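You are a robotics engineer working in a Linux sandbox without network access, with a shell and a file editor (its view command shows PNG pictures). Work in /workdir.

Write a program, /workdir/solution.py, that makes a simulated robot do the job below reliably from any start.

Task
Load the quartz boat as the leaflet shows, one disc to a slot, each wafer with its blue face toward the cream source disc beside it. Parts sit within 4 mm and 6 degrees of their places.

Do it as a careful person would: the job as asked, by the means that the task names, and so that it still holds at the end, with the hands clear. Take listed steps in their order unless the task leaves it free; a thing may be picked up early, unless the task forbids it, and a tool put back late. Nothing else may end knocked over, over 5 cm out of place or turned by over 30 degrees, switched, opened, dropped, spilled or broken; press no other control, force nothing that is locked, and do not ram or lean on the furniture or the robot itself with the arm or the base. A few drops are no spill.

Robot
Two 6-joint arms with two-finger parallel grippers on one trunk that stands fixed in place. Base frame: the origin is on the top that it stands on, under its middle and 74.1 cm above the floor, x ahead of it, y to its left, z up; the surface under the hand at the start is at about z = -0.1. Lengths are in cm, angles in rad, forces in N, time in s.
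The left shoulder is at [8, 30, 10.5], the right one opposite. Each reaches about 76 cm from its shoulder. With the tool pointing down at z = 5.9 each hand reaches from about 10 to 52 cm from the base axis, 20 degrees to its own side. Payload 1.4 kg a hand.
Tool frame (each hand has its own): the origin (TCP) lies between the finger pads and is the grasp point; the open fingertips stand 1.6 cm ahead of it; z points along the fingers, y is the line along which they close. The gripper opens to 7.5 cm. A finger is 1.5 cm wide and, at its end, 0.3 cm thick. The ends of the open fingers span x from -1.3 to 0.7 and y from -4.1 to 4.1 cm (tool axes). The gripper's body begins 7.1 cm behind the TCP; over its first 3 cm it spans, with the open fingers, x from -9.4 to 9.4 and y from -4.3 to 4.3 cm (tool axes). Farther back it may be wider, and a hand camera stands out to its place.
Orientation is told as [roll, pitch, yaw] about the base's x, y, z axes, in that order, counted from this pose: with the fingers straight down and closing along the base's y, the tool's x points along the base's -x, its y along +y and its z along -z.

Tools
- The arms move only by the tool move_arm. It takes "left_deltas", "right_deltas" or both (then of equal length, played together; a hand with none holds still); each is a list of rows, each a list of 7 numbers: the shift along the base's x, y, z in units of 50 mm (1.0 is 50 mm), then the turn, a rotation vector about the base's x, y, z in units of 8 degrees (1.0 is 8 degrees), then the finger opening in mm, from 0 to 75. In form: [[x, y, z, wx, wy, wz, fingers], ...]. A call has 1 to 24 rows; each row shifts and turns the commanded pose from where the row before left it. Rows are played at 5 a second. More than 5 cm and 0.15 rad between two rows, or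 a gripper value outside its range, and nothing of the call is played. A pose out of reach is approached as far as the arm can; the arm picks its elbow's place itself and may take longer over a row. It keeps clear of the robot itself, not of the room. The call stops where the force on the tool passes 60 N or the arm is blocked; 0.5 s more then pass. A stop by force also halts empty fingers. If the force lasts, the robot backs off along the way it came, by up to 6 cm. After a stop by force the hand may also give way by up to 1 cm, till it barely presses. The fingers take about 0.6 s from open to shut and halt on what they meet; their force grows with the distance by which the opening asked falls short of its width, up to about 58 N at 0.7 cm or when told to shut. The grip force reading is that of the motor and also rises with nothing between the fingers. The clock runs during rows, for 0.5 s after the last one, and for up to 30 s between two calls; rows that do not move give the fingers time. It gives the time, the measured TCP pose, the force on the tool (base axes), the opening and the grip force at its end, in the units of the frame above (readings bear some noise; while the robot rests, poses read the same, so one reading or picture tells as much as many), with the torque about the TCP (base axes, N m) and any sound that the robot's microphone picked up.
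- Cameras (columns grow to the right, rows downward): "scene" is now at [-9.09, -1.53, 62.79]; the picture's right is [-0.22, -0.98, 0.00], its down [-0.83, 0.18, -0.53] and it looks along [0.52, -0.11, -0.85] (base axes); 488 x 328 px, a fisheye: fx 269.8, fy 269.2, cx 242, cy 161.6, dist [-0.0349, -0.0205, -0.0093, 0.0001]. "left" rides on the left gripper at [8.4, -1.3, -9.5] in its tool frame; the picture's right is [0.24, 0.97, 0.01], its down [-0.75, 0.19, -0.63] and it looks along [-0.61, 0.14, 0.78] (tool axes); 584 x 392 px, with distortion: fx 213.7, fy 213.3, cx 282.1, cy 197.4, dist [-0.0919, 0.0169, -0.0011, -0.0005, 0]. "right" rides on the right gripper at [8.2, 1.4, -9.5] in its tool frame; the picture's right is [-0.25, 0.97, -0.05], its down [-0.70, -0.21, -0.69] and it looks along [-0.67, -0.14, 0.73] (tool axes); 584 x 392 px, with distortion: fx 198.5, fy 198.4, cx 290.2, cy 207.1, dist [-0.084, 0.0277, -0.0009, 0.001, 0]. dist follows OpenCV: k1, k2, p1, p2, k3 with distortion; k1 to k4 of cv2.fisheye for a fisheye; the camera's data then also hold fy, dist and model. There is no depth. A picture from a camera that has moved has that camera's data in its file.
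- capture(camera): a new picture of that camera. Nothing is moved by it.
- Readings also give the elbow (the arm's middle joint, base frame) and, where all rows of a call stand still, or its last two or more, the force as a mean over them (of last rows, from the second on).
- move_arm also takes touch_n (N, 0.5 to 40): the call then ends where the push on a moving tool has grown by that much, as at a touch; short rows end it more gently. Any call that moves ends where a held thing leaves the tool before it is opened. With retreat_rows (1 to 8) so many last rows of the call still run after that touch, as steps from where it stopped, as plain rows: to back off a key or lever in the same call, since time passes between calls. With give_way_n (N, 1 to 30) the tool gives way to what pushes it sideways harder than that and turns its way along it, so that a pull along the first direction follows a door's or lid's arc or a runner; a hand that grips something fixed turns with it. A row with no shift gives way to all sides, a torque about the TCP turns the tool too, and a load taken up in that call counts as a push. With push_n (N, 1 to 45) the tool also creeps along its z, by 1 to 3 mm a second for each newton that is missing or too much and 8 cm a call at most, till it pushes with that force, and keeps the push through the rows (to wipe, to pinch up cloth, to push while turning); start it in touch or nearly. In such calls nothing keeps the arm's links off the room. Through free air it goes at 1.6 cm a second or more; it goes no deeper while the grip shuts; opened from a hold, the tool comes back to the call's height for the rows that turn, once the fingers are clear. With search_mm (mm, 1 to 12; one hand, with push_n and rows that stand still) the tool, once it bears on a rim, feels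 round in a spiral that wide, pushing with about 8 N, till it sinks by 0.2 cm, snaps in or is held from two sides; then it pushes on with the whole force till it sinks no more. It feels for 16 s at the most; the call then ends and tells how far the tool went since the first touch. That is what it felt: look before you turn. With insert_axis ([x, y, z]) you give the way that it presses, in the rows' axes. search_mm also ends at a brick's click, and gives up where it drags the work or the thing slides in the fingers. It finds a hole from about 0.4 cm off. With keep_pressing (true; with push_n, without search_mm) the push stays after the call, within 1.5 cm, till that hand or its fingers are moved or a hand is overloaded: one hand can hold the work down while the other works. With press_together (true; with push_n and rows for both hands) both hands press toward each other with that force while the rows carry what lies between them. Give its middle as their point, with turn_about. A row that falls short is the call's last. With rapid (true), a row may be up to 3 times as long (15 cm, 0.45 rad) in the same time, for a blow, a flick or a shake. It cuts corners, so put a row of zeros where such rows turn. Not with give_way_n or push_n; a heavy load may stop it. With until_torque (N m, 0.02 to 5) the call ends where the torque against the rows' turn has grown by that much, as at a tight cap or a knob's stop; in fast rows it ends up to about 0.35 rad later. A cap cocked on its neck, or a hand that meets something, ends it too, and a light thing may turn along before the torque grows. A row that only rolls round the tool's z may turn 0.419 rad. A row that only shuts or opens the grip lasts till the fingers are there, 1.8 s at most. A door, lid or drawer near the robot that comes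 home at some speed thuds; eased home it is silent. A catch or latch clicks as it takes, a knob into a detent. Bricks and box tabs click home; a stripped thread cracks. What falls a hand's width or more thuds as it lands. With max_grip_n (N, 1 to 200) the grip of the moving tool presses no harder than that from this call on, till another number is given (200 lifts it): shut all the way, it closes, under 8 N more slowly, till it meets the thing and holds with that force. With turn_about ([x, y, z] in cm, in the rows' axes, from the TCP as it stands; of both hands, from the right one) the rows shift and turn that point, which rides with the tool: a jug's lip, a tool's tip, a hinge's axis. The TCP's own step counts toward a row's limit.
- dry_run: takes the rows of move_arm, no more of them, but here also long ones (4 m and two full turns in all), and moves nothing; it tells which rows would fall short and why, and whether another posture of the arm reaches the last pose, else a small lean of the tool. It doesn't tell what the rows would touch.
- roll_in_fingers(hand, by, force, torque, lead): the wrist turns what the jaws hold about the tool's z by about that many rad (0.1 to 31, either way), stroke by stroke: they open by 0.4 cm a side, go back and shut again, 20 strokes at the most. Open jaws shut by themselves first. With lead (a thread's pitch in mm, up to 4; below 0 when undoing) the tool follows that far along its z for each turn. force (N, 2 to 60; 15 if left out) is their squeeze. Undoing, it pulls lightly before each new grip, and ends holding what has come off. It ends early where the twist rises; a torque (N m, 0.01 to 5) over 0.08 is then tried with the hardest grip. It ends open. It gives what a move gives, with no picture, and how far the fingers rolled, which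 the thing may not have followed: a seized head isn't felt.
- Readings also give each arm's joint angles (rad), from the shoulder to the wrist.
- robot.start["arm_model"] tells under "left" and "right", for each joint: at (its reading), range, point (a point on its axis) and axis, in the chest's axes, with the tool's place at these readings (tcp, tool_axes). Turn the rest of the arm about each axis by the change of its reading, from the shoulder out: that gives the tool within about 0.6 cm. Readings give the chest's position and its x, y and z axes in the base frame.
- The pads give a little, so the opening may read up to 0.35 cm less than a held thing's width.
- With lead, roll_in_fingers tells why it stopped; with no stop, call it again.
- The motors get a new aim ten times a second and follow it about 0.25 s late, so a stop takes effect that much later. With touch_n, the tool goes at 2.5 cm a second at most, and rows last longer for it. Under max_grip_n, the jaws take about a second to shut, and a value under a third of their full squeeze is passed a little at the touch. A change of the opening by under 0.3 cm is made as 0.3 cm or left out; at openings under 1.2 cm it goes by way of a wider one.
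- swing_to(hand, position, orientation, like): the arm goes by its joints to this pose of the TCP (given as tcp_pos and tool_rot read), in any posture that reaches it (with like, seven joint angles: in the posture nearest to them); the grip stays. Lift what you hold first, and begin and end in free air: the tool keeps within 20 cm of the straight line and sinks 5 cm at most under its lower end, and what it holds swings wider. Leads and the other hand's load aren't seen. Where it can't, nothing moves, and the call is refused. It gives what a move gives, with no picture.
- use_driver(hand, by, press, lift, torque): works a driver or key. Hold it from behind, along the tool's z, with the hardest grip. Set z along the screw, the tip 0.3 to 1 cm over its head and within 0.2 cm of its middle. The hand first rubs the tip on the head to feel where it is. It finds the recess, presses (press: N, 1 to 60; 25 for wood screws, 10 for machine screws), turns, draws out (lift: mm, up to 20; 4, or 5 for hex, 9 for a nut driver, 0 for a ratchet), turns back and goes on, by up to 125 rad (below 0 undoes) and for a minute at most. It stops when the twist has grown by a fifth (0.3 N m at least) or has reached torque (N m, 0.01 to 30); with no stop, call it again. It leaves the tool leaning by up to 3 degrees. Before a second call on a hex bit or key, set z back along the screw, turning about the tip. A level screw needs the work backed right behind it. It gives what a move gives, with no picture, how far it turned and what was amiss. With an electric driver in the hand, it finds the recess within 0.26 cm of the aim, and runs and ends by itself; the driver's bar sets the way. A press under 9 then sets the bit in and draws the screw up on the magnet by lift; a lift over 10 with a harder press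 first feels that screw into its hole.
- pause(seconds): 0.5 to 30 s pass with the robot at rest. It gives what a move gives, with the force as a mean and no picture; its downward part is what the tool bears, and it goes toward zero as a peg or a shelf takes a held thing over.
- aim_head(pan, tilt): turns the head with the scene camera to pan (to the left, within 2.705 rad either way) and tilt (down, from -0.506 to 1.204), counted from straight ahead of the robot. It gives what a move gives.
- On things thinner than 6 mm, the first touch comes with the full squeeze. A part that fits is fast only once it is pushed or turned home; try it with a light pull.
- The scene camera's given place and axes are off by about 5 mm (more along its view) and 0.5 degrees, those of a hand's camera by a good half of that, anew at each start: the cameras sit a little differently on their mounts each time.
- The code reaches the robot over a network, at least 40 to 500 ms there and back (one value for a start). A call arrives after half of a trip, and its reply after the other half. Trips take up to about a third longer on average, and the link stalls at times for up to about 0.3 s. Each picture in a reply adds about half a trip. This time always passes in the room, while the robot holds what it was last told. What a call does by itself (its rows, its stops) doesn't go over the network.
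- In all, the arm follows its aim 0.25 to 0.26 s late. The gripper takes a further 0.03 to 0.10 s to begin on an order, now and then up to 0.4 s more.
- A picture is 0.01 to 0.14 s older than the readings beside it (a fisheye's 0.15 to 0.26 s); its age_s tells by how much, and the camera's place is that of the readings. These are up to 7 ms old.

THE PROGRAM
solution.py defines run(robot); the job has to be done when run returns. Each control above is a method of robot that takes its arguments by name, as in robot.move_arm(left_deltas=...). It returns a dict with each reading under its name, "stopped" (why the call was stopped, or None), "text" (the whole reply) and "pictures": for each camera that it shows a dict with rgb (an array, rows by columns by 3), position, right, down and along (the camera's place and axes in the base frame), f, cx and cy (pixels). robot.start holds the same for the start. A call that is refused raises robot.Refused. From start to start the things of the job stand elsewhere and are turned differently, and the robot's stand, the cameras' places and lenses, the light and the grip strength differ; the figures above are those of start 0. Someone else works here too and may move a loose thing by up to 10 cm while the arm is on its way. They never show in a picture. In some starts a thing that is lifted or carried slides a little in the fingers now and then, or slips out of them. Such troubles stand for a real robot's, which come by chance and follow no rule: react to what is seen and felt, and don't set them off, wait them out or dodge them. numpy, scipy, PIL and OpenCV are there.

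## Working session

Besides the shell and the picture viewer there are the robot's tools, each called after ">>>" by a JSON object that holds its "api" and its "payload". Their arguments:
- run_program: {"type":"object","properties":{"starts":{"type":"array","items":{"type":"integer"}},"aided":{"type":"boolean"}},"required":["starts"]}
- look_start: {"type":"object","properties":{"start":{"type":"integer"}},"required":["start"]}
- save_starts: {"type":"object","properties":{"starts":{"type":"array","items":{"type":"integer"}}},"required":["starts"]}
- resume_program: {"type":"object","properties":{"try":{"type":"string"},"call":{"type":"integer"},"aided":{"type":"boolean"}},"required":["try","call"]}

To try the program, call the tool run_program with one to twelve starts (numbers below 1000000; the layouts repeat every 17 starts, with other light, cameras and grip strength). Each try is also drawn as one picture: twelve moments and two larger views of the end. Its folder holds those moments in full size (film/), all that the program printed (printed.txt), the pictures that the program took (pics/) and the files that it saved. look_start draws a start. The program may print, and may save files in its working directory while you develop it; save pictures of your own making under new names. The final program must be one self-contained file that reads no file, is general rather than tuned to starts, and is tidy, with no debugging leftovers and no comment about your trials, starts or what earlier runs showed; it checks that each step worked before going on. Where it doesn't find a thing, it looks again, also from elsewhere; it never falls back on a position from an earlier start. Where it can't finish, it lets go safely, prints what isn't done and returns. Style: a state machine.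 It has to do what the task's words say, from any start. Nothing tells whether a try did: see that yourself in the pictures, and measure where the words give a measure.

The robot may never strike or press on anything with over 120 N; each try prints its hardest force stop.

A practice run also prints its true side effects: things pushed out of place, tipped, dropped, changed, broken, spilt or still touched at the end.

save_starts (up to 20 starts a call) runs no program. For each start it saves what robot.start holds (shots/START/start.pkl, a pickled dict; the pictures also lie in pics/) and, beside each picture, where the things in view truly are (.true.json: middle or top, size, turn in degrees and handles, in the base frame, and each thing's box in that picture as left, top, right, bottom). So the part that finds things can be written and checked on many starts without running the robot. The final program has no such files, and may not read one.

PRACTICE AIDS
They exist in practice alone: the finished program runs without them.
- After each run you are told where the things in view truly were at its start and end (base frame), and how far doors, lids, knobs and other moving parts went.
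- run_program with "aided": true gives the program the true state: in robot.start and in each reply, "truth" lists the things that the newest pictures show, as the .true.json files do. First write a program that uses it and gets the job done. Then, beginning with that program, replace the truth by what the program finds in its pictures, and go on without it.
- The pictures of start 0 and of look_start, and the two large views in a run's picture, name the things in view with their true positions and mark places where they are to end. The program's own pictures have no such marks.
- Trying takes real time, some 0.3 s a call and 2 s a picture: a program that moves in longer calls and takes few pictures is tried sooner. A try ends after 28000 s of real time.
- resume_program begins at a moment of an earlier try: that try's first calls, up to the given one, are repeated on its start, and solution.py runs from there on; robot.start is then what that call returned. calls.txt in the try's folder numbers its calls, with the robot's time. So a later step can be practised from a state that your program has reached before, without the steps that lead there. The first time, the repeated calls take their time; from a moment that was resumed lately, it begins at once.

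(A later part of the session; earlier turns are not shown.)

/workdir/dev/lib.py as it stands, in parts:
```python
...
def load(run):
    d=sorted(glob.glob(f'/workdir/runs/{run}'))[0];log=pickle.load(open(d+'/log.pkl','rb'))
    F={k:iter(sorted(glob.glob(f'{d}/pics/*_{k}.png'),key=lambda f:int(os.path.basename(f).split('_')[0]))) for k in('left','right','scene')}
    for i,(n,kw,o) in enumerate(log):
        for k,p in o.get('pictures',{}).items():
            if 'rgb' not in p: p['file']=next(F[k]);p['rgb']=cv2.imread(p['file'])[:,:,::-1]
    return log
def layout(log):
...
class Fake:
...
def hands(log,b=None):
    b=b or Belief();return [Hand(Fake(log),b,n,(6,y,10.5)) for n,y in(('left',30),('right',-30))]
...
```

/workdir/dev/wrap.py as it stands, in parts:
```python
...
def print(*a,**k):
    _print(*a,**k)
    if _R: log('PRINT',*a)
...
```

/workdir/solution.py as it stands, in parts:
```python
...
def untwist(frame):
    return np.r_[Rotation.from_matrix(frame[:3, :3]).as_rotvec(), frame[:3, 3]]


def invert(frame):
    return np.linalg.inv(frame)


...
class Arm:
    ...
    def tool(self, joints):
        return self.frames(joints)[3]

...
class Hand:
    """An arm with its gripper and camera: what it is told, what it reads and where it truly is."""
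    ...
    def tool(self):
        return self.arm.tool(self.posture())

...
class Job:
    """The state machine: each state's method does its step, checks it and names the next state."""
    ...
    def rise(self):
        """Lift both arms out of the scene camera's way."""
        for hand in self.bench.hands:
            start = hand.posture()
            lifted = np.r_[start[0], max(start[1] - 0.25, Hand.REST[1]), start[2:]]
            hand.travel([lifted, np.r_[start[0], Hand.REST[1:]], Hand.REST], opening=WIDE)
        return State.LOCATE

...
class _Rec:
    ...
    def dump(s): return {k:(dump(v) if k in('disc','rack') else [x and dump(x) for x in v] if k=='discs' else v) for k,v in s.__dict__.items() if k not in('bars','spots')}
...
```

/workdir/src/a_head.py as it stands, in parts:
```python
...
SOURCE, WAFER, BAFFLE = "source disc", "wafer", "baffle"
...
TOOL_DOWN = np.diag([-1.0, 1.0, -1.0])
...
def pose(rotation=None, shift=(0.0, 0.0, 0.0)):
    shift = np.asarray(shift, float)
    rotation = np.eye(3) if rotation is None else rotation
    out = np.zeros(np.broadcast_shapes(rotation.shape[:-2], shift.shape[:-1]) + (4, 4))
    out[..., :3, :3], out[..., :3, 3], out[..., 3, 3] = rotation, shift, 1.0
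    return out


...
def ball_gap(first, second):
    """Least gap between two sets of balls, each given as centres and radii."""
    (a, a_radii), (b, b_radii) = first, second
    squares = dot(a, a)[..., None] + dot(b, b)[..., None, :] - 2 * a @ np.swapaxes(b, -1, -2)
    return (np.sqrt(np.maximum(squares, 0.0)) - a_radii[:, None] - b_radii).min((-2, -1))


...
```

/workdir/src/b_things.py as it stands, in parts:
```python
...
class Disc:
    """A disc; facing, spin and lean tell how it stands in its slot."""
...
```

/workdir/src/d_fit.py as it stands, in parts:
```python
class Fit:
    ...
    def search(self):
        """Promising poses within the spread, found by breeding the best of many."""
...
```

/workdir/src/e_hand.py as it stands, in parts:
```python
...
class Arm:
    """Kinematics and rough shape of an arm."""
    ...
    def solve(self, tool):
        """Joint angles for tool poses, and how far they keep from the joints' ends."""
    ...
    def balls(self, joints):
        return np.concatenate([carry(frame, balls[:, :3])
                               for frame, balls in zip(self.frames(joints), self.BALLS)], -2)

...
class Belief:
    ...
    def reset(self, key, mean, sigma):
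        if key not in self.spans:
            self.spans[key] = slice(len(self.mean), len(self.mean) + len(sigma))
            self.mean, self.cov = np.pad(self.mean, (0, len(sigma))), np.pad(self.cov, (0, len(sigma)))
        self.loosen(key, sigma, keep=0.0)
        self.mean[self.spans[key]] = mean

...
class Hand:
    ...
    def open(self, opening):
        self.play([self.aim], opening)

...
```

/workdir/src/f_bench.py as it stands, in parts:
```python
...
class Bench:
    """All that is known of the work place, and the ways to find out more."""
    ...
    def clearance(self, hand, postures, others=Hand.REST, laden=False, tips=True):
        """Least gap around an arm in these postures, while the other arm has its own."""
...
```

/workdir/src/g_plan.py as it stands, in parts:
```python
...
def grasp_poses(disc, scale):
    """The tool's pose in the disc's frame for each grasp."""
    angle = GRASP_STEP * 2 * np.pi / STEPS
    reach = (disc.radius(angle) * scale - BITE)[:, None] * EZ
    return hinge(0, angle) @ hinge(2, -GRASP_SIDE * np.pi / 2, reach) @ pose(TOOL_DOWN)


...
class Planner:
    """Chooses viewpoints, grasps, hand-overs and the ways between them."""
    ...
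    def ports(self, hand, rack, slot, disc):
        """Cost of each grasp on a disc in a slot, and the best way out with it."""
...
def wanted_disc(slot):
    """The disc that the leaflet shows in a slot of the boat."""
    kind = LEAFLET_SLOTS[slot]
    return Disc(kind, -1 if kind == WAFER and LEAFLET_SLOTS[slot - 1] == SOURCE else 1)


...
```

```bash
cd /workdir && cat dev/lib.py dev/mock_extra.py; grep -n '!!\|PRINT' runs/013_start37/log.txt | cut -c1-420 | head -8; grep -n '!!' runs/0*/log.txt | grep -v 013_start37 | cut -c1-260 | head -30
```

```text
import glob,pickle,json,os,sys,time
for _f in sorted(glob.glob('/workdir/src/*.py')): exec(compile(open(_f).read(),_f,'exec'))
np.set_printoptions(suppress=True,linewidth=200,precision=2)
def sheet(ims,cols,out='/workdir/tmp/a.png'):
    ims=list(ims)
    while len(ims)%cols: ims.append(np.zeros_like(ims[0]))
    cv2.imwrite(out,np.vstack([np.hstack(ims[i:i+cols]) for i in range(0,len(ims),cols)]))
def load(run):
    d=sorted(glob.glob(f'/workdir/runs/{run}'))[0];log=pickle.load(open(d+'/log.pkl','rb'))
    F={k:iter(sorted(glob.glob(f'{d}/pics/*_{k}.png'),key=lambda f:int(os.path.basename(f).split('_')[0]))) for k in('left','right','scene')}
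    for i,(n,kw,o) in enumerate(log):
        for k,p in o.get('pictures',{}).items():
            if 'rgb' not in p: p['file']=next(F[k]);p['rgb']=cv2.imread(p['file'])[:,:,::-1]
    return log
def layout(log):
    L={}
    for n,kw,o in log:
        for t in o.get('truth') or []:
            y=np.radians(t.get('yaw',0))
            if t['name']=='quartz boat': s=t['size'][0]/29.3;L['s']=s;L.setdefault('boat',(t['centre'][0]-1.62*s*np.cos(y),t['centre'][1]-1.62*s*np.sin(y),t['yaw']))
            if t['name']=='transfer cassette': L.setdefault('w' if t['size'][0]/t['size'][1]>1.25 else 'b',(*t['centre'][:2],t['yaw']));L['z']=t['foot_top_z'][0]
            if t['name']=='leaflet': L['leaflet']=(t['centre'][0]+t['size'][1]/2*np.sin(y),t['centre'][1]-t['size'][1]/2*np.cos(y),t['yaw']);L['lw']=t['size'][0]
    return L

class Fake:
    def __init__(s,log): s.start=log[0][2]
    def capture(s,camera): return s.start
def hands(log,b=None):
    b=b or Belief();return [Hand(Fake(log),b,n,(6,y,10.5)) for n,y in(('left',30),('right',-30))]
def overlay(view,fits,sc=2,rot=True):
    im=cv2.resize((255*(view.picture['rgb'][:,:,::-1]/255.)**.75).astype(np.uint8),None,fx=sc,fy=sc,interpolation=cv2.INTER_CUBIC)
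    for f in fits:
        if not hasattr(f,'marks'): continue
        for u,ok,k in zip(view.project(carry(f.frame,f.marks['point'])),f.met,f.marks['kind']):
            cv2.circle(im,tuple(np.round(((u+.5)*sc-.5)*8).astype(int)),8,((0,255,255) if k==NOTCH else (0,255,0)) if ok else ((255,0,255) if k==NOTCH else (0,0,255)),-1,cv2.LINE_AA,3)
    return im[::-1,::-1].copy() if rot else im
def _rec(B,fits,r,k):
    if r.tone is BLUISH and k in(0,4) and r.discs[k] and not J.planner.meetings: return Disc(BAFFLE)
    return r.discs[k]
Bench.recognise=_rec
W=[];_wp=Planner.watchpoint
def wp(s,hand,others):
    q=_wp(s,hand,others);o=s.bench.other(hand);frame=o.arm.tool(others[0])@o.held();e=carry(invert(frame)@hand.arm.tool(q),hand.mount()[:3,3]);W.append((abs(unit(e)[0]),unit(e)[2],norm(e)));return q
Planner.watchpoint=wp
262:213 !! None [('left hand out of reach, approached as far as the arm can', "row 1 (row 1: the arm would meet the robot's body; short by 0.3 cm and 0.0 rad)")]
263:213 PRINT Setback in PICK: the left arm was halted (left hand out of reach, approached as far as the arm can)
310:251 !! None [('left hand out of reach, approached as far as the arm can', "row 10 (row 10: the arm would meet the robot's body; short by 0.4 cm and 0.0 rad)")]
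311:251 PRINT Setback in PICK: the left arm was halted (left hand out of reach, approached as far as the arm can)
358:288 !! None [('left hand out of reach, approached as far as the arm can', "row 9 (row 9: the arm would meet the robot's body; short by 0.4 cm and 0.0 rad)")]
359:288 PRINT Setback in PICK: the left arm was halted (left hand out of reach, approached as far as the arm can)
412:331 !! None [('left hand out of reach, approached as far as the arm can', "row 1 (row 1: the arm would meet the robot's body; short by 0.3 cm and 0.0 rad)")]
413:331 PRINT Setback in PICK: the left arm was halted (left hand out of reach, approached as far as the arm can)
```

```bash
cd /workdir && grep -n 'PRINT\|blue cassette.:' runs/013_start35/log.txt | cut -c1-330 | head -14; grep '== ' runs/013_start35/log.txt | tail -60 | head -20
```

```text
3:11     {'boat': array([ 33. , -19.5, -60. ]), 'blue cassette': array([ 34.5, -52.5, -40. ]), 'white cassette': array([ 16.,   6., -42.]), 'leaflet': array([ 52.59, -20.66, -56.  ])} 0.98 0.0
67:68     {'boat': array([ 33.65, -20.47, -60.49]), 'blue cassette': array([ 34.49, -54.06, -46.18]), 'white cassette': array([ 16.78,   5.59, -42.75]), 'leaflet': array([ 52.59, -20.66, -56.  ])} 0.9723552030406786 -0.6851918229640225
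840:605 PRINT Setback in CHOOSE: no baffle can be brought to its slot
843:613     {'boat': array([ 33.76, -19.63, -58.62]), 'blue cassette': array([ 35.43, -53.1 , -45.98]), 'white cassette': array([ 17.24,   5.73, -40.71]), 'leaflet': array([ 53.83, -21.29, -54.62])} 0.9719080133732969 -1.0369817296898949
883:641     {'boat': array([ 33.69, -20.51, -60.43]), 'blue cassette': array([ 34.37, -54.1 , -45.85]), 'white cassette': array([ 16.98,   5.26, -42.69]), 'leaflet': array([ 53.83, -21.29, -54.62])} 0.9721010027859076 -1.0351637223342833
885:641 PRINT Setback in CHOOSE: no baffle can be brought to its slot
888:649     {'boat': array([ 33.7 , -19.52, -58.45]), 'blue cassette': array([ 35.36, -53.09, -45.86]), 'white cassette': array([ 16.98,   5.76, -40.69]), 'leaflet': array([ 53.77, -21.12, -56.45])} 0.9721010027859076 -1.0351637223342833
928:676     {'boat': array([ 33.75, -20.59, -60.42]), 'blue cassette': array([ 34.48, -54.13, -45.81]), 'white cassette': array([ 17.  ,   5.29, -42.6 ]), 'leaflet': array([ 53.77, -21.12, -56.45])} 0.9723182073855708 -1.036490134753101
930:676 PRINT Setback in CHOOSE: no baffle can be brought to its slot
933:684     {'boat': array([ 33.75, -19.6 , -60.44]), 'blue cassette': array([ 34.97, -53.13, -45.83]), 'white cassette': array([ 17.  ,   5.79, -40.6 ]), 'leaflet': array([ 53.84, -21.42, -56.44])} 0.9723182073855708 -1.036490134753101
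973:712     {'boat': array([ 33.72, -20.62, -60.54]), 'blue cassette': array([ 34.42, -54.17, -45.91]), 'white cassette': array([ 17.02,   5.27, -42.61]), 'leaflet': array([ 53.84, -21.42, -56.44])} 0.9724600142965633 -1.0395790996326195
975:712 PRINT Setback in CHOOSE: no baffle can be brought to its slot
978:720     {'boat': array([ 33.72, -19.63, -60.55]), 'blue cassette': array([ 35.42, -53.16, -45.93]), 'white cassette': array([ 17.02,   5.77, -40.61]), 'leaflet': array([ 53.81, -21.49, -56.55])} 0.9724600142965633 -1.0395790996326195
1050:779     {'boat': array([ 33.65, -20.49, -60.43]), 'blue cassette': array([ 34.54, -54.06, -45.97]), 'white cassette': array([ 16.91,   5.27, -42.56]), 'leaflet': array([ 53.81, -21.49, -56.55])} 0.9726603494422911 -1.0435349933466456
380 == HAND_OVER left 48 ('white cassette', 2) -> 9
397 == CARRY
397 == PLACE right 67 ('white cassette', 2) -> 9
424 == CHOOSE
424 == PICK right 78 ('white cassette', 3) -> 4
443 == CARRY
443 == PLACE right 78 ('white cassette', 3) -> 4
466 == CHOOSE
466 == PICK right 78 ('white cassette', 4) -> 1
483 == CARRY
483 == PLACE right 78 ('white cassette', 4) -> 1
503 == CHOOSE
503 == PICK right 78 ('white cassette', 5) -> 7
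524 == CARRY
524 == PLACE right 78 ('white cassette', 5) -> 7
554 == CHOOSE
554 == INSPECT
566 == CHOOSE
566 == PICK right 3 ('blue cassette', 0) -> 0
582 == CARRY
```

```bash
cd /workdir && export OMP_NUM_THREADS=1 OPENBLAS_NUM_THREADS=1 && cat > dev/t_35.py <<'E'
exec(open('dev/lib.py').read())
LOG=load('006_start0');B=Bench(Fake(LOG));P=Planner(B)
for k,v in {'boat':[33.69,-20.51,-60.43],'blue cassette':[34.37,-54.1,-45.85],'white cassette':[16.98,5.26,-42.69],'leaflet':[53.83,-21.29,-54.62]}.items(): B.belief.reset(k,[v[0],v[1],np.radians(v[2])],[1,1,1])
B.belief.reset('scale',.972,[1]);B.belief.reset('table',-1.035,[1])
B.boat.discs=[wanted_disc(i) for i in range(10)]+[None];c=B.cassettes[0];c.discs=[None]*4+[Disc(BAFFLE)]
for h in B.hands:
  for r,k in((c,4),(B.boat,10)):
    co,w=P.ports(h,r,k,Disc(BAFFLE));print(h.name,r.name,{int(g):round(float(co[g]),2) for g in np.flatnonzero(np.isfinite(co))})
    seat=B.seat(r,k,Disc(BAFFLE));tools=seat@grasp_poses(Disc(BAFFLE),B.scale);q,m=h.arm.solve(tools);cl=B.clearance(h,q,tips=False)
    if not np.isfinite(co).any():
      for g in np.flatnonzero((tools[:,2,2]<-.3)&(m>-.15)): print('  ',g,q[g],round(m[g],2),round(cl[g],1),tools[g,2,2].round(2))
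E
python dev/t_35.py; python - <<'E'
import pickle
log=pickle.load(open('/workdir/runs/013_start37/log.pkl','rb'))
for j in log[0][2]['arm_model']['left'].items(): print(j)
E
```

```text
left blue cassette {}
left boat {}
right blue cassette {}
   0 [-0.82  0.56  1.21  1.36  0.    1.55] 0.17 2.9 -1.0
   1 [-0.86  0.57  1.22  1.35  0.09  1.51] 0.18 2.9 -1.0
   2 [-0.91  0.58  1.23  1.35  0.17  1.46] 0.19 2.9 -0.98
   3 [-0.95  0.6   1.24  1.35  0.26  1.42] 0.19 2.9 -0.97
   4 [-0.99  0.62  1.24  1.35  0.34  1.37] 0.18 2.4 -0.94
   5 [-1.02  0.65  1.23  1.36  0.42  1.33] 0.17 1.3 -0.91
   6 [-1.05  0.68  1.23  1.38  0.51  1.28] 0.16 0.2 -0.87
   7 [-1.08  0.72  1.21  1.4   0.58  1.23] 0.14 -0.8 -0.82
   8 [-1.11  0.77  1.2   1.43  0.66  1.17] 0.11 -1.6 -0.77
   9 [-1.14  0.82  1.17  1.47  0.73  1.11] 0.07 -2.4 -0.71
   10 [-1.16  0.87  1.15  1.51  0.8   1.05] 0.02 -2.9 -0.64
   11 [-1.17  0.94  1.11  1.57  0.87  0.97] -0.04 -3.4 -0.57
   12 [-1.19  1.01  1.07  1.65  0.93  0.89] -0.11 -3.8 -0.5
   64 [-0.48  0.76  0.98  1.66 -0.66  1.98] -0.12 2.9 -0.77
   65 [-0.52  0.71  1.03  1.59 -0.58  1.91] -0.06 2.9 -0.82
   66 [-0.56  0.67  1.07  1.54 -0.51  1.85] -0.0 2.9 -0.87
   67 [-0.6   0.64  1.1   1.49 -0.43  1.79] 0.04 2.9 -0.91
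   68 [-0.64  0.61  1.13  1.46 -0.34  1.74] 0.08 2.9 -0.94
   69 [-0.69  0.59  1.16  1.42 -0.26  1.69] 0.11 2.9 -0.97
   70 [-0.73  0.57  1.18  1.4  -0.17  1.64] 0.14 2.9 -0.98
   71 [-0.78  0.57  1.2   1.38 -0.09  1.6 ] 0.16 2.9 -1.0
   72 [-0.61  0.6   1.16  1.38  0.   -1.38] 0.15 2.9 -1.0
   73 [-0.65  0.58  1.18  1.37  0.09 -1.42] 0.16 2.9 -1.0
   74 [-0.7   0.57  1.19  1.37  0.17 -1.47] 0.17 2.9 -0.98
   75 [-0.74  0.56  1.2   1.36  0.26 -1.51] 0.17 2.9 -0.97
   76 [-0.79  0.56  1.21  1.37  0.35 -1.56] 0.17 2.9 -0.94
   77 [-0.83  0.57  1.21  1.38  0.44 -1.61] 0.16 2.9 -0.91
   78 [-0.88  0.58  1.21  1.39  0.52 -1.66] 0.14 2.9 -0.87
   79 [-0.92  0.6   1.2   1.42  0.61 -1.71] 0.12 2.9 -0.82
   80 [-0.96  0.63  1.19  1.45  0.69 -1.78] 0.09 2.9 -0.77
   81 [-1.    0.67  1.18  1.49  0.77 -1.84] 0.05 2.2 -0.71
   82 [-1.03  0.71  1.15  1.55  0.84 -1.92] -0.01 1.1 -0.64
   83 [-1.06  0.76  1.12  1.61  0.91 -2.01] -0.08 0.1 -0.57
   136 [-0.34  0.95  0.88  1.67 -0.61 -1.  ] -0.13 -2.0 -0.77
   137 [-0.36  0.89  0.93  1.61 -0.55 -1.05] -0.07 -1.2 -0.82
   138 [-0.39  0.83  0.98  1.56 -0.48 -1.11] -0.02 -0.2 -0.87
   139 [-0.42  0.78  1.02  1.52 -0.4  -1.16] 0.02 0.8 -0.91
   140 [-0.45  0.73  1.06  1.48 -0.33 -1.2 ] 0.06 2.0 -0.94
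   141 [-0.49  0.69  1.09  1.45 -0.25 -1.25] 0.09 2.9 -0.97
   142 [-0.53  0.65  1.11  1.42 -0.17 -1.29] 0.11 2.9 -0.98
   143 [-0.57  0.62  1.14  1.4  -0.08 -1.34] 0.14 2.9 -1.0
right boat {72: 0.67, 73: 0.25, 74: 0.09, 75: 0.05, 76: 0.03, 77: 0.03, 78: 0.04, 79: 0.08, 80: 0.2, 81: 0.38, 82: 0.62, 83: 0.92, 84: 1.28, 85: 1.71}
('at', [-1.07826, 0.37263, 0.0, 1.45491, 1.30394, 1.57603, -1.07495])
('range', [[-2.58309, 3.01942], [-1.53589, 2.05949], [0.0, 0.0], [0.03491, 3.05433], [-1.53589, 1.53589], [0.03491, 3.10669], [-2.05949, 2.05949]])
('point', [[6.0, 30.0, -4.09], [6.95, 31.76, 0.0], [6.95, 31.76, 0.0], [11.49, 40.23, 24.59], [23.42, 62.45, 24.18], [25.32, 66.0, 16.82], [23.45, 62.56, 13.25]])
('axis', [[0.0, 0.0, -1.0], [-0.8812, 0.4728, 0.0], [0.0, 0.0, 0.0], [-0.8812, 0.4728, 0.0], [-0.8812, 0.4728, 0.0], [0.4728, 0.8811, 0.0102], [-0.0002, -0.0114, 0.9999]])
('slides', [False, False, False, False, False, False, False])
('tcp', [19.05, 62.7, 0.15])
('tool_axes', [[-1.0, -0.0035, -0.0003], [-0.0035, 0.9999, 0.0114], [0.0002, 0.0114, -0.9999]])
```

```bash
cd /workdir && export OMP_NUM_THREADS=1 OPENBLAS_NUM_THREADS=1 && cat > dev/t_lay.py <<'E'
exec(open('dev/lib.py').read())
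R={}
for d in sorted(glob.glob('runs/*/log.pkl')):
    s=int(d.split('start')[1].split('/')[0]);L=layout(pickle.load(open(d,'rb')))
    if 'boat' in L: R[s]=L
for s in sorted(R,key=lambda s:(s%17,s)):
    L=R[s];print(s%17,s,*[f"{k} {np.round(L[k],1)}" for k in('boat','b','w','leaflet') if k in L],round(L['s'],3),round(L.get('z',0),1))
E
python dev/t_lay.py | sed 's/  */ /g'; for r in runs/013* runs/012*; do echo $r $(grep ' rec ' $r/log.txt | head -22 | tail -11 | sed "s/.*('\(.\)', \(-\?\)1).*/\1\2/"); done
```

```text
0 0 boat [ 36.3 -5.9 -79. ] b [ 37.6 -35.2 -42. ] w [ 27.2 23.8 -91. ] leaflet [ 53.6 -14.5 -80. ] 0.952 -0.1
0 17 boat [ 36.3 -5.9 -79. ] b [ 37.6 -35.2 -42. ] w [ 27.2 23.8 -91. ] leaflet [ 53.6 -14.5 -80. ] 0.952 -0.1
0 34 boat [ 36.3 -5.9 -79. ] b [ 37.6 -35.2 -42. ] w [ 27.2 23.8 -91. ] leaflet [ 53.6 -14.5 -80. ] 0.952 -0.1
1 1 boat [ 33.7 -19.9 -60. ] b [ 35.1 -53.2 -46. ] w [ 16.6 5.7 -42. ] 0.973 -1.0
1 18 boat [ 33.7 -19.9 -60. ] b [ 35. -53.3 -45. ] w [ 16.6 5.7 -42. ] 0.973 -1.0
1 35 boat [ 33.7 -19.9 -60. ] b [ 35. -53.3 -45. ] w [ 16.6 5.7 -42. ] leaflet [ 53.4 -22.2 -55. ] 0.973 -1.0
2 2 boat [ 34.9 9.9 -105. ] b [ 29.3 -17.8 -122. ] w [ 40.6 37.2 -138. ] leaflet [ 50.5 -5. -109. ] 0.997 -0.5
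2 19 boat [ 34.9 9.9 -105. ] b [ 29.3 -17.8 -122. ] w [ 40.6 37.2 -138. ] leaflet [ 50.5 -5. -109. ] 0.997 -0.5
2 36 boat [ 34.9 9.9 -105. ] b [ 29.3 -17.8 -122. ] w [ 40.6 37.2 -138. ] leaflet [ 50.5 -5. -109. ] 0.997 -0.5
3 3 boat [ 31. 20.8 -79. ] b [ 21.3 -6.9 -58. ] w [ 19. 44.8 -64. ] 0.952 -0.7
3 37 boat [ 31. 20.8 -79. ] b [ 21.3 -6.9 -58. ] w [ 19. 44.8 -64. ] leaflet [ 46.2 15.3 -76. ] 0.952 -0.7
4 38 boat [ 36.8 2.2 -92. ] b [ 35.8 -24.1 -70. ] w [ 26.2 30.3 -123. ] leaflet [ 57.2 8.4 -95. ] 0.959 -0.4
5 5 boat [ 36.4 -2.7 -93. ] b [ 32.4 -34.3 -125. ] w [ 35. 31.1 -69. ] leaflet [ 54.1 -1. -82. ] 0.939 -0.9
5 39 boat [ 36.4 -2.7 -93. ] b [ 32.4 -34.3 -125. ] w [ 35. 31.1 -69. ] leaflet [ 54.1 -1. -82. ] 0.939 -0.9
6 6 boat [ 32.5 -2.3 -95. ] b [ 37. -33.1 -78. ] w [ 25.6 28.8 -124. ] leaflet [ 44.8 1.4 -90. ] 0.959 -0.9
7 7 boat [ 31.1 28.2 -83. ] b [ 40.9 -5.6 -107. ] leaflet [ 46.6 30.5 -92. ] 0.932 0.0
8 8 boat [ 38.4 -6.9 -84. ] b [ 40.3 -32.3 -90. ] w [ 22.3 19.8 -117. ] leaflet [ 47.6 4.5 -83. ] 0.969 -1.0
9 9 boat [ 32.1 -16.5 -99. ] b [ 31. -44.1 -139. ] w [ 20.4 9.3 -90. ] leaflet [ 52.2 -9.1 -93. ] 0.925 -0.2
10 10 boat [ 36.5 19.3 -95. ] b [ 29.9 -11. -88. ] w [ 40.6 51.2 -67. ] leaflet [ 50.2 22.7 -90. ] 0.949 -0.3
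11 11 boat [ 34.4 -4.1 -85. ] b [ 45.2 -33.9 -67. ] w [ 33.2 19.3 -59. ] leaflet [ 53.5 -8.5 -89. ] 0.966 -0.6
11 62 boat [ 34.4 -4.1 -85. ] b [ 45.2 -33.9 -67. ] w [ 33.2 19.3 -59. ] leaflet [ 53.5 -8.5 -89. ] 0.966 -0.6
12 12 boat [ 28.2 11. -88. ] b [ 38.6 -19.4 -126. ] w [ 24.1 34.8 -87. ] leaflet [ 44.5 19. -94. ] 0.973 -0.2
13 13 boat [ 29. -8. -105.] b [ 32.9 -38.5 -92. ] w [ 40.4 17.3 -87. ] leaflet [ 47.3 -1.2 -112. ] 0.939 -0.1
13 30 boat [ 29. -8. -105.] b [ 32.9 -38.5 -92. ] w [ 40.4 17.3 -87. ] leaflet [ 47.6 -1.1 -111. ] 0.939 -0.1
13 47 boat [ 29. -8. -105.] b [ 32.9 -38.5 -92. ] w [ 40.4 17.3 -87. ] leaflet [ 47.7 -1.1 -110. ] 0.939 -0.1
14 14 boat [ 30.1 -13.5 -86. ] b [ 32.4 -43.8 -116. ] w [ 35.5 18.9 -115. ] leaflet [ 45.5 -22.6 -76. ] 0.99 -0.6
15 15 boat [ 33.3 -7.8 -83. ] b [ 39.7 -37.9 -87. ] w [ 27.7 19.3 -100. ] leaflet [ 52.4 0.6 -86. ] 0.976 -0.2
16 16 boat [ 36.1 -11.5 -93. ] b [ 36.5 -41. -123. ] w [ 31.6 18.8 -123. ] 0.949 -0.9
runs/013_start34 b s s s b w w w w w w
runs/013_start35 b s s s b w w w w w w
runs/013_start36 b s s s b w w w w w w
runs/013_start37 b s s s b w w w w w w
runs/013_start38 b s s s b w w w w w w
runs/013_start39 b s s s b w w w w w w
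runs/013_start47 b s s s b w w w w w w
runs/013_start62 b s s s b w w w w w w
runs/012_start114 b s s s b w w w w w w
runs/012_start131 b s s s b w w w w w w
runs/012_start47 b s s s b w w w w w w
runs/012_start62 b s s s b w w w w w w
```

```bash
cd /workdir && export OMP_NUM_THREADS=1 OPENBLAS_NUM_THREADS=1 && ls runs/013_start37 runs/013_start37/film && python - <<'E'
exec(open('dev/lib.py').read())
log=pickle.load(open('/workdir/runs/013_start37/log.pkl','rb'))
A=Arm((6,30,10.5))
for i,(n,k,o) in enumerate(log):
    if any('out of reach' in x for x in o):
        T=pose(Rotation.from_euler('xyz',o['left_tool_rot']).as_matrix()@TOOL_DOWN,o['left_tcp_pos']);q=A.solve(T)[0]
        print(i,q,o['left_tcp_pos'],o['left_elbow'],[v for x,v in o.items() if 'out of reach' in x])
        b=A.balls(q)
print(np.c_[b,A.RADII].round(1))
E
grep -n '== PICK' runs/013_start37/log.txt | head -14
```

```text
runs/013_start37:
calls.txt
film
film.png
fits.pkl
log.pkl
log.txt
pics
printed.txt
solution.py

runs/013_start37/film:
00_0s.png
01_92s.png
02_258s.png
03_494s.png
04_674s.png
05_881s.png
06_1100s.png
07_1227s.png
08_1352s.png
09_1580s.png
10_1949s.png
11_2320s.png
213 [ 2.21 -0.37  2.66  1.1  -0.97 -1.28] [12.75, 47.86, 10.85] [10.5, 24.0, 35.09] ["row 1 (row 1: the arm would meet the robot's body; short by 0.3 cm and 0.0 rad)"]
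251 [ 2.21 -0.35  2.68  1.1  -1.04 -1.25] [13.26, 47.9, 11.51] [10.19, 24.41, 35.31] ["row 10 (row 10: the arm would meet the robot's body; short by 0.4 cm and 0.0 rad)"]
288 [ 2.2  -0.33  2.68  1.08 -1.06 -1.24] [13.31, 48.01, 11.49] [9.9, 24.6, 35.4] ["row 9 (row 9: the arm would meet the robot's body; short by 0.4 cm and 0.0 rad)"]
331 [ 2.22 -0.39  2.67  1.1  -0.97 -1.28] [12.7, 47.82, 10.92] [10.8, 23.71, 34.99] ["row 1 (row 1: the arm would meet the robot's body; short by 0.3 cm and 0.0 rad)"]
401 [ 2.21 -0.35  2.69  1.09 -1.06 -1.25] [13.33, 47.93, 11.61] [10.21, 24.39, 35.31] ["row 9 (row 9: the arm would meet the robot's body; short by 0.4 cm and 0.0 rad)"]
441 [ 2.21 -0.36  2.69  1.1  -1.06 -1.24] [13.45, 47.76, 11.75] [10.31, 24.19, 35.19] ["row 9 (row 9: the arm would meet the robot's body; short by 0.5 cm and 0.0 rad)"]
481 [ 2.21 -0.33  2.68  1.09 -1.07 -1.22] [13.22, 47.99, 11.62] [9.8, 24.9, 35.5] ["row 9 (row 9: the arm would meet the robot's body; short by 0.4 cm and 0.0 rad)"]
[[ 4.8 31.6 10.5  5.5]
 [ 6.1 29.8 17.1  4. ]
 [ 7.3 28.3 22.8  4. ]
 [ 8.4 26.7 28.5  4. ]
 [ 9.9 24.8 35.5  5.5]
 [ 5.6 30.5 37.6  5. ]
 [ 3.1 33.8 32.8  3.8]
 [ 0.5 37.3 28.4  3.8]
 [-3.  42.1 22.4  4.8]
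 [-4.7 44.3 13.7  4.2]
 [-1.7 40.3 15.3  3.8]
 [ 2.3 42.4 13.   3.6]
 [ 9.2 44.6 23.9  2. ]
 [ 8.1 46.7 23.9  2. ]
 [ 7.2 44.9 21.3  1.6]
 [ 5.8 44.2 18.8  1.6]
 [ 6.  47.2 13.7  2.5]
 [ 8.4 42.6 13.7  2.5]
 [ 4.6 46.5 10.7  2.5]
 [ 7.  41.9 10.7  2.5]
 [ 3.2 45.8  7.7  2.5]
 [ 5.6 41.1  7.7  2.5]
 [ 7.8 45.2  9.7  2.3]
 [ 9.3 46.  12.2  2.5]
 [11.5 47.1 11.5  1.7]
 [13.5 48.2 11.4  1.3]]
67:70 == PICK left 139 ('blue cassette', 1) -> 5
119:109 == PICK left 139 ('blue cassette', 2) -> 2
177:155 == PICK right 76 ('blue cassette', 3) -> 8
252:205 == PICK left 11 ('white cassette', 0) -> 9
306:248 == PICK left 12 ('white cassette', 0) -> 9
354:285 == PICK left 12 ('white cassette', 0) -> 9
402:324 == PICK left 11 ('white cassette', 0) -> 9
481:398 == PICK left 12 ('white cassette', 0) -> 9
529:438 == PICK left 12 ('white cassette', 0) -> 9
577:477 == PICK left 12 ('white cassette', 0) -> 6
625:517 == PICK left 8 ('white cassette', 0) -> 6
703:575 == PICK left 76 ('white cassette', 1) -> 7
763:618 == PICK left 75 ('white cassette', 2) -> 1
823:659 == PICK left 74 ('white cassette', 3) -> 4
```

View /workdir/runs/013_start37/film/04_674s.png

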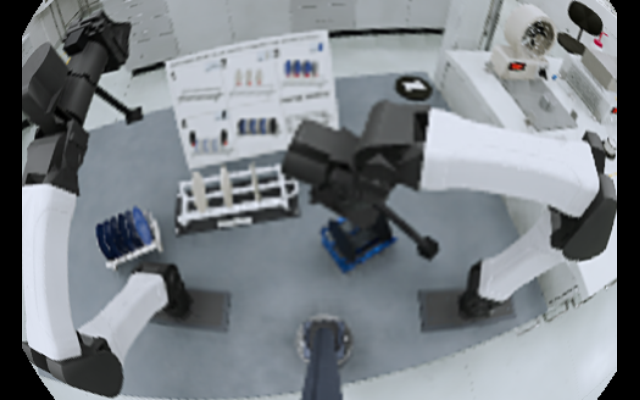

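```bash
cd /workdir && cp solution.py tmp/solution_013.py && cat src/*.py > solution.py && cat >> solution.py <<'E'


def run(robot):
    import pickle
    job = Job(robot); job.rise()
    hand = job.bench.hands[0]; arm = hand.arm; dice = np.random.default_rng(0); out = []
    Q = dice.uniform(Arm.LOW + 0.1, Arm.HIGH - 0.1, (400000, 6)); T = arm.tool(Q)
    S, m = arm.solve(T)
    ok = (m > 0.08) & (abs(S - Q).max(1) < 0.01) & (T[:, 2, 2] < -0.3) & (T[:, 2, 3] > 6) & (T[:, 2, 3] < 22) & (T[:, 0, 3] > 5) & (T[:, 0, 3] < 24) & (T[:, 1, 3] > -5) & (T[:, 1, 3] < 55)
    Q = Q[ok]; b = arm.balls(Q); Q = Q[((b[..., 2] - Arm.RADII)[:, 3:].min(1) > 1)][:700]
    for q in Q:
        path = arm.tool(np.vstack([np.linspace(arm.solve(hand.aim)[0], np.r_[q[0], Hand.REST[1:4], q[4:]], 9)[1:], np.linspace(np.r_[q[0], Hand.REST[1:4], q[4:]], q, 13)[1:]]))
        steps = [hand.aim, *path]
        rows = [[*(b - a)[:3, 3] / 5, *np.degrees(untwist(b @ invert(a))[:3]) / 8, 12.0] for a, b in zip(steps, steps[1:])]
        try:
            r = robot.dry_run(left_deltas=np.array(rows).tolist()); out.append((q, path, r["text"]))
        except robot.Refused as e:
            out.append((q, path, "REFUSED " + str(e)))
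    pickle.dump(out, open("probe.pkl", "wb")); print(len(out))
E
python -c "import ast;ast.parse(open('solution.py').read());print('ok')"
```

```text
ok
```

>>> {"api": "run_program", "payload": {"starts": [3], "aided": true}}

```text
start 3: the program ran to its end; ended at 295 s after 705 calls; force stops 0; side effects: none; picture: runs/014_start3/film.png
truly, at the start (base frame, cm): carbide baffle middle [23.5, -10.4, 5.4], turned 32.0 degrees; device wafer middle [21.3, 40.1, 5.3], turned 26.0 degrees; source disc middle [22.4, -8.7, 5.4], turned 32.0 degrees; device wafer middle [20.4, 42.0, 5.3], turned 26.0 degrees; device wafer middle [19.5, 43.9, 5.3], turned 26.0 degrees; source disc middle [21.3, -6.9, 5.4], turned 32.0 degrees; device wafer middle [18.5, 45.7, 5.3], turned 26.0 degrees; device wafer middle [17.6, 47.6, 5.3], turned 26.0 degrees; source disc middle [20.2, -5.1, 5.4], turned 32.0 degrees; device wafer middle [16.7, 49.5, 5.3], turned 26.0 degrees; carbide baffle middle [19.1, -3.3, 5.4], turned 32.0 degrees; transfer cassette middle [19.0, 44.8, 1.7], turned -64.0 degrees; transfer cassette middle [21.3, -6.9, 1.7], turned -58.0 degrees; cleanroom wipe middle [36.0, -61.1, 11.4], its own corners [[41.5, -51.9, 11.4], [27.2, -55.6, 11.4], [30.6, -70.0, 11.4], [44.7, -66.1, 11.9]], 100% lying open; wafer carrier middle [73.5, -27.9, 0.1], turned -76.0 degrees; swab tub middle [52.5, 86.2, 6.2], turned -57.0 degrees
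truly, at the end (base frame, cm): carbide baffle middle [23.5, -10.4, 5.4], turned 32.0 degrees; device wafer middle [21.3, 40.1, 5.3], turned 26.0 degrees; source disc middle [22.4, -8.7, 5.4], turned 32.0 degrees; device wafer middle [20.4, 42.0, 5.3], turned 26.0 degrees; device wafer middle [19.5, 43.9, 5.3], turned 26.0 degrees; source disc middle [21.3, -6.9, 5.4], turned 32.0 degrees; device wafer middle [18.5, 45.7, 5.3], turned 26.0 degrees; device wafer middle [17.6, 47.6, 5.3], turned 26.0 degrees; source disc middle [20.2, -5.1, 5.4], turned 32.0 degrees; device wafer middle [16.7, 49.5, 5.3], turned 26.0 degrees; carbide baffle middle [19.1, -3.3, 5.4], turned 32.0 degrees; cleanroom wipe middle [36.0, -61.1, 11.4], its own corners [[41.5, -51.9, 11.4], [27.2, -55.6, 11.4], [30.6, -70.0, 11.4], [44.7, -66.1, 11.9]], 100% lying open; quartz boat middle [31.3, 19.3, 2.5], turned -79.0 degrees
700
```

```bash
cd /workdir && export OMP_NUM_THREADS=1 OPENBLAS_NUM_THREADS=1 && cp tmp/solution_013.py solution.py && cat > dev/t_probe.py <<'E'
exec(open('dev/lib.py').read())
import re,collections
O=pickle.load(open('runs/014_start3/probe.pkl','rb'));A=Arm((6,30,10.5))
C=collections.Counter(re.sub(r'-?[\d.]+','#',t)[:230] for q,p,t in O)
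for k,v in C.most_common(8): print(v,k)
print([t for q,p,t in O if 'body' in t][0])
E
python dev/t_probe.py
```

```text
547 every row is in reach
44 left hand would fall short: row # (row #: the arm would meet the robot's body; short by # cm and # rad; no clear posture reaches the last pose from here; it does with the tool turned by [#, #, #] rad about the base axes)
35 left hand would fall short: row #, # (row #: the arm would meet the robot's body; short by # cm and # rad; no clear posture reaches the last pose from here; it does with the tool turned by [#, #, #] rad about the base axes)
19 left hand would fall short: row #, #, # (row #: the arm would meet the robot's body; short by # cm and # rad; no clear posture reaches the last pose from here; it does with the tool turned by [#, #, #] rad about the base axes)
9 left hand would fall short: row #, #, # (row #: the arm would meet the robot's body; short by # cm and # rad; no clear posture reaches the last pose from here)
7 left hand would fall short: row #, # (row #: the arm would meet the robot's body; short by # cm and # rad; no clear posture reaches the last pose from here)
7 left hand would fall short: row #, #, #, # (row #: the arm would meet the robot's body; short by # cm and # rad; no clear posture reaches the last pose from here; it does with the tool turned by [#, #, #] rad about the base axes)
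5 left hand would fall short: row #, #, #, #, #, # (row #: the arm would meet the robot's body; short by # cm and # rad; no clear posture reaches the last pose from here; it does with the tool turned by [#, #, #] rad about the base 
left hand would fall short: row 15, 16, 17, 18, 19, 20 (row 15: the arm would meet the robot's body; short by 1.5 cm and 0.087 rad; no clear posture reaches the last pose from here; it does with the tool turned by [-0.192, -0.314, -0.367] rad about the base axes)
```

```bash
cd /workdir && export OMP_NUM_THREADS=1 OPENBLAS_NUM_THREADS=1 && cat > dev/t_probe.py <<'E'
exec(open('dev/lib.py').read())
import re,collections
from scipy.optimize import minimize
O=pickle.load(open('runs/014_start3/probe.pkl','rb'));A=Arm((6,30,10.5))
X=[];Y=[]
for q,p,t in O:
    if 'every row' in t: X+=list(p[-3:]);Y+=[0]*3
    elif 'body' in t:
        r=int(re.search(r'row (\d+)',t)[1]);X+=[p[r-2],p[r-1]];Y+=[0,1]
Q=A.solve(np.array(X))[0];Y=np.array(Y);c=A.balls(Q);R=A.RADII
pole=(np.hypot(c[...,0]+.14*c[...,2],c[...,1])-5.5-R)[:,3:].min(1)
g=c[:,11:],R[11:];base=ball_gap(g,(np.array([[6,30,4.2]]),np.array([6.])));up=ball_gap(g,(c[:,:5],R[:5]))
m=np.min([pole,base,up],0)
for i in np.flatnonzero((Y==1)&(m>1.0)): print(Q[i],X[i][:3,3].round(1),f'pole {pole[i]:.1f} base {base[i]:.1f} up {up[i]:.1f}')
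print('free with low gap',[((Y==0)&(m<t)).sum() for t in(0,1,2,3,4,5)],'hit',[((Y==1)&(m<t)).sum() for t in(0,1,2,3,4,5,99)])
E
python dev/t_probe.py | sed 's/  */ /g' | tail -70
```

```text
[ 0.98 -0.31 2.4 1.28 -0.1 -0.86] [15.8 35.6 6.3] pole 15.2 base 4.0 up 1.0
[-1.99 -0.66 2.79 0.79 0.69 1.35] [13.6 12.9 6.2] pole 5.3 base 3.8 up 1.8
[ 2.06 -0.12 2.81 0.8 -1.2 -1.22] [16.2 47. 8.9] pole 20.2 base 2.9 up 1.8
[ 0.68 -1.16 2.95 0.23 0.3 0.42] [18.7 48.9 8.1] pole 7.1 base 2.6 up 2.9
[ 1.85 -0.07 2.57 1.04 -0.86 -0.65] [17. 43.5 7.1] pole 21.2 base 5.2 up 3.1
[-1.73 -0.09 2.6 1.09 0.77 0.88] [18.5 19. 6.6] pole 1.1 base 3.6 up 2.3
free with low gap [np.int64(206), np.int64(370), np.int64(520), np.int64(682), np.int64(840), np.int64(990)] hit [np.int64(132), np.int64(147), np.int64(151), np.int64(152), np.int64(153), np.int64(153), np.int64(153)]
```

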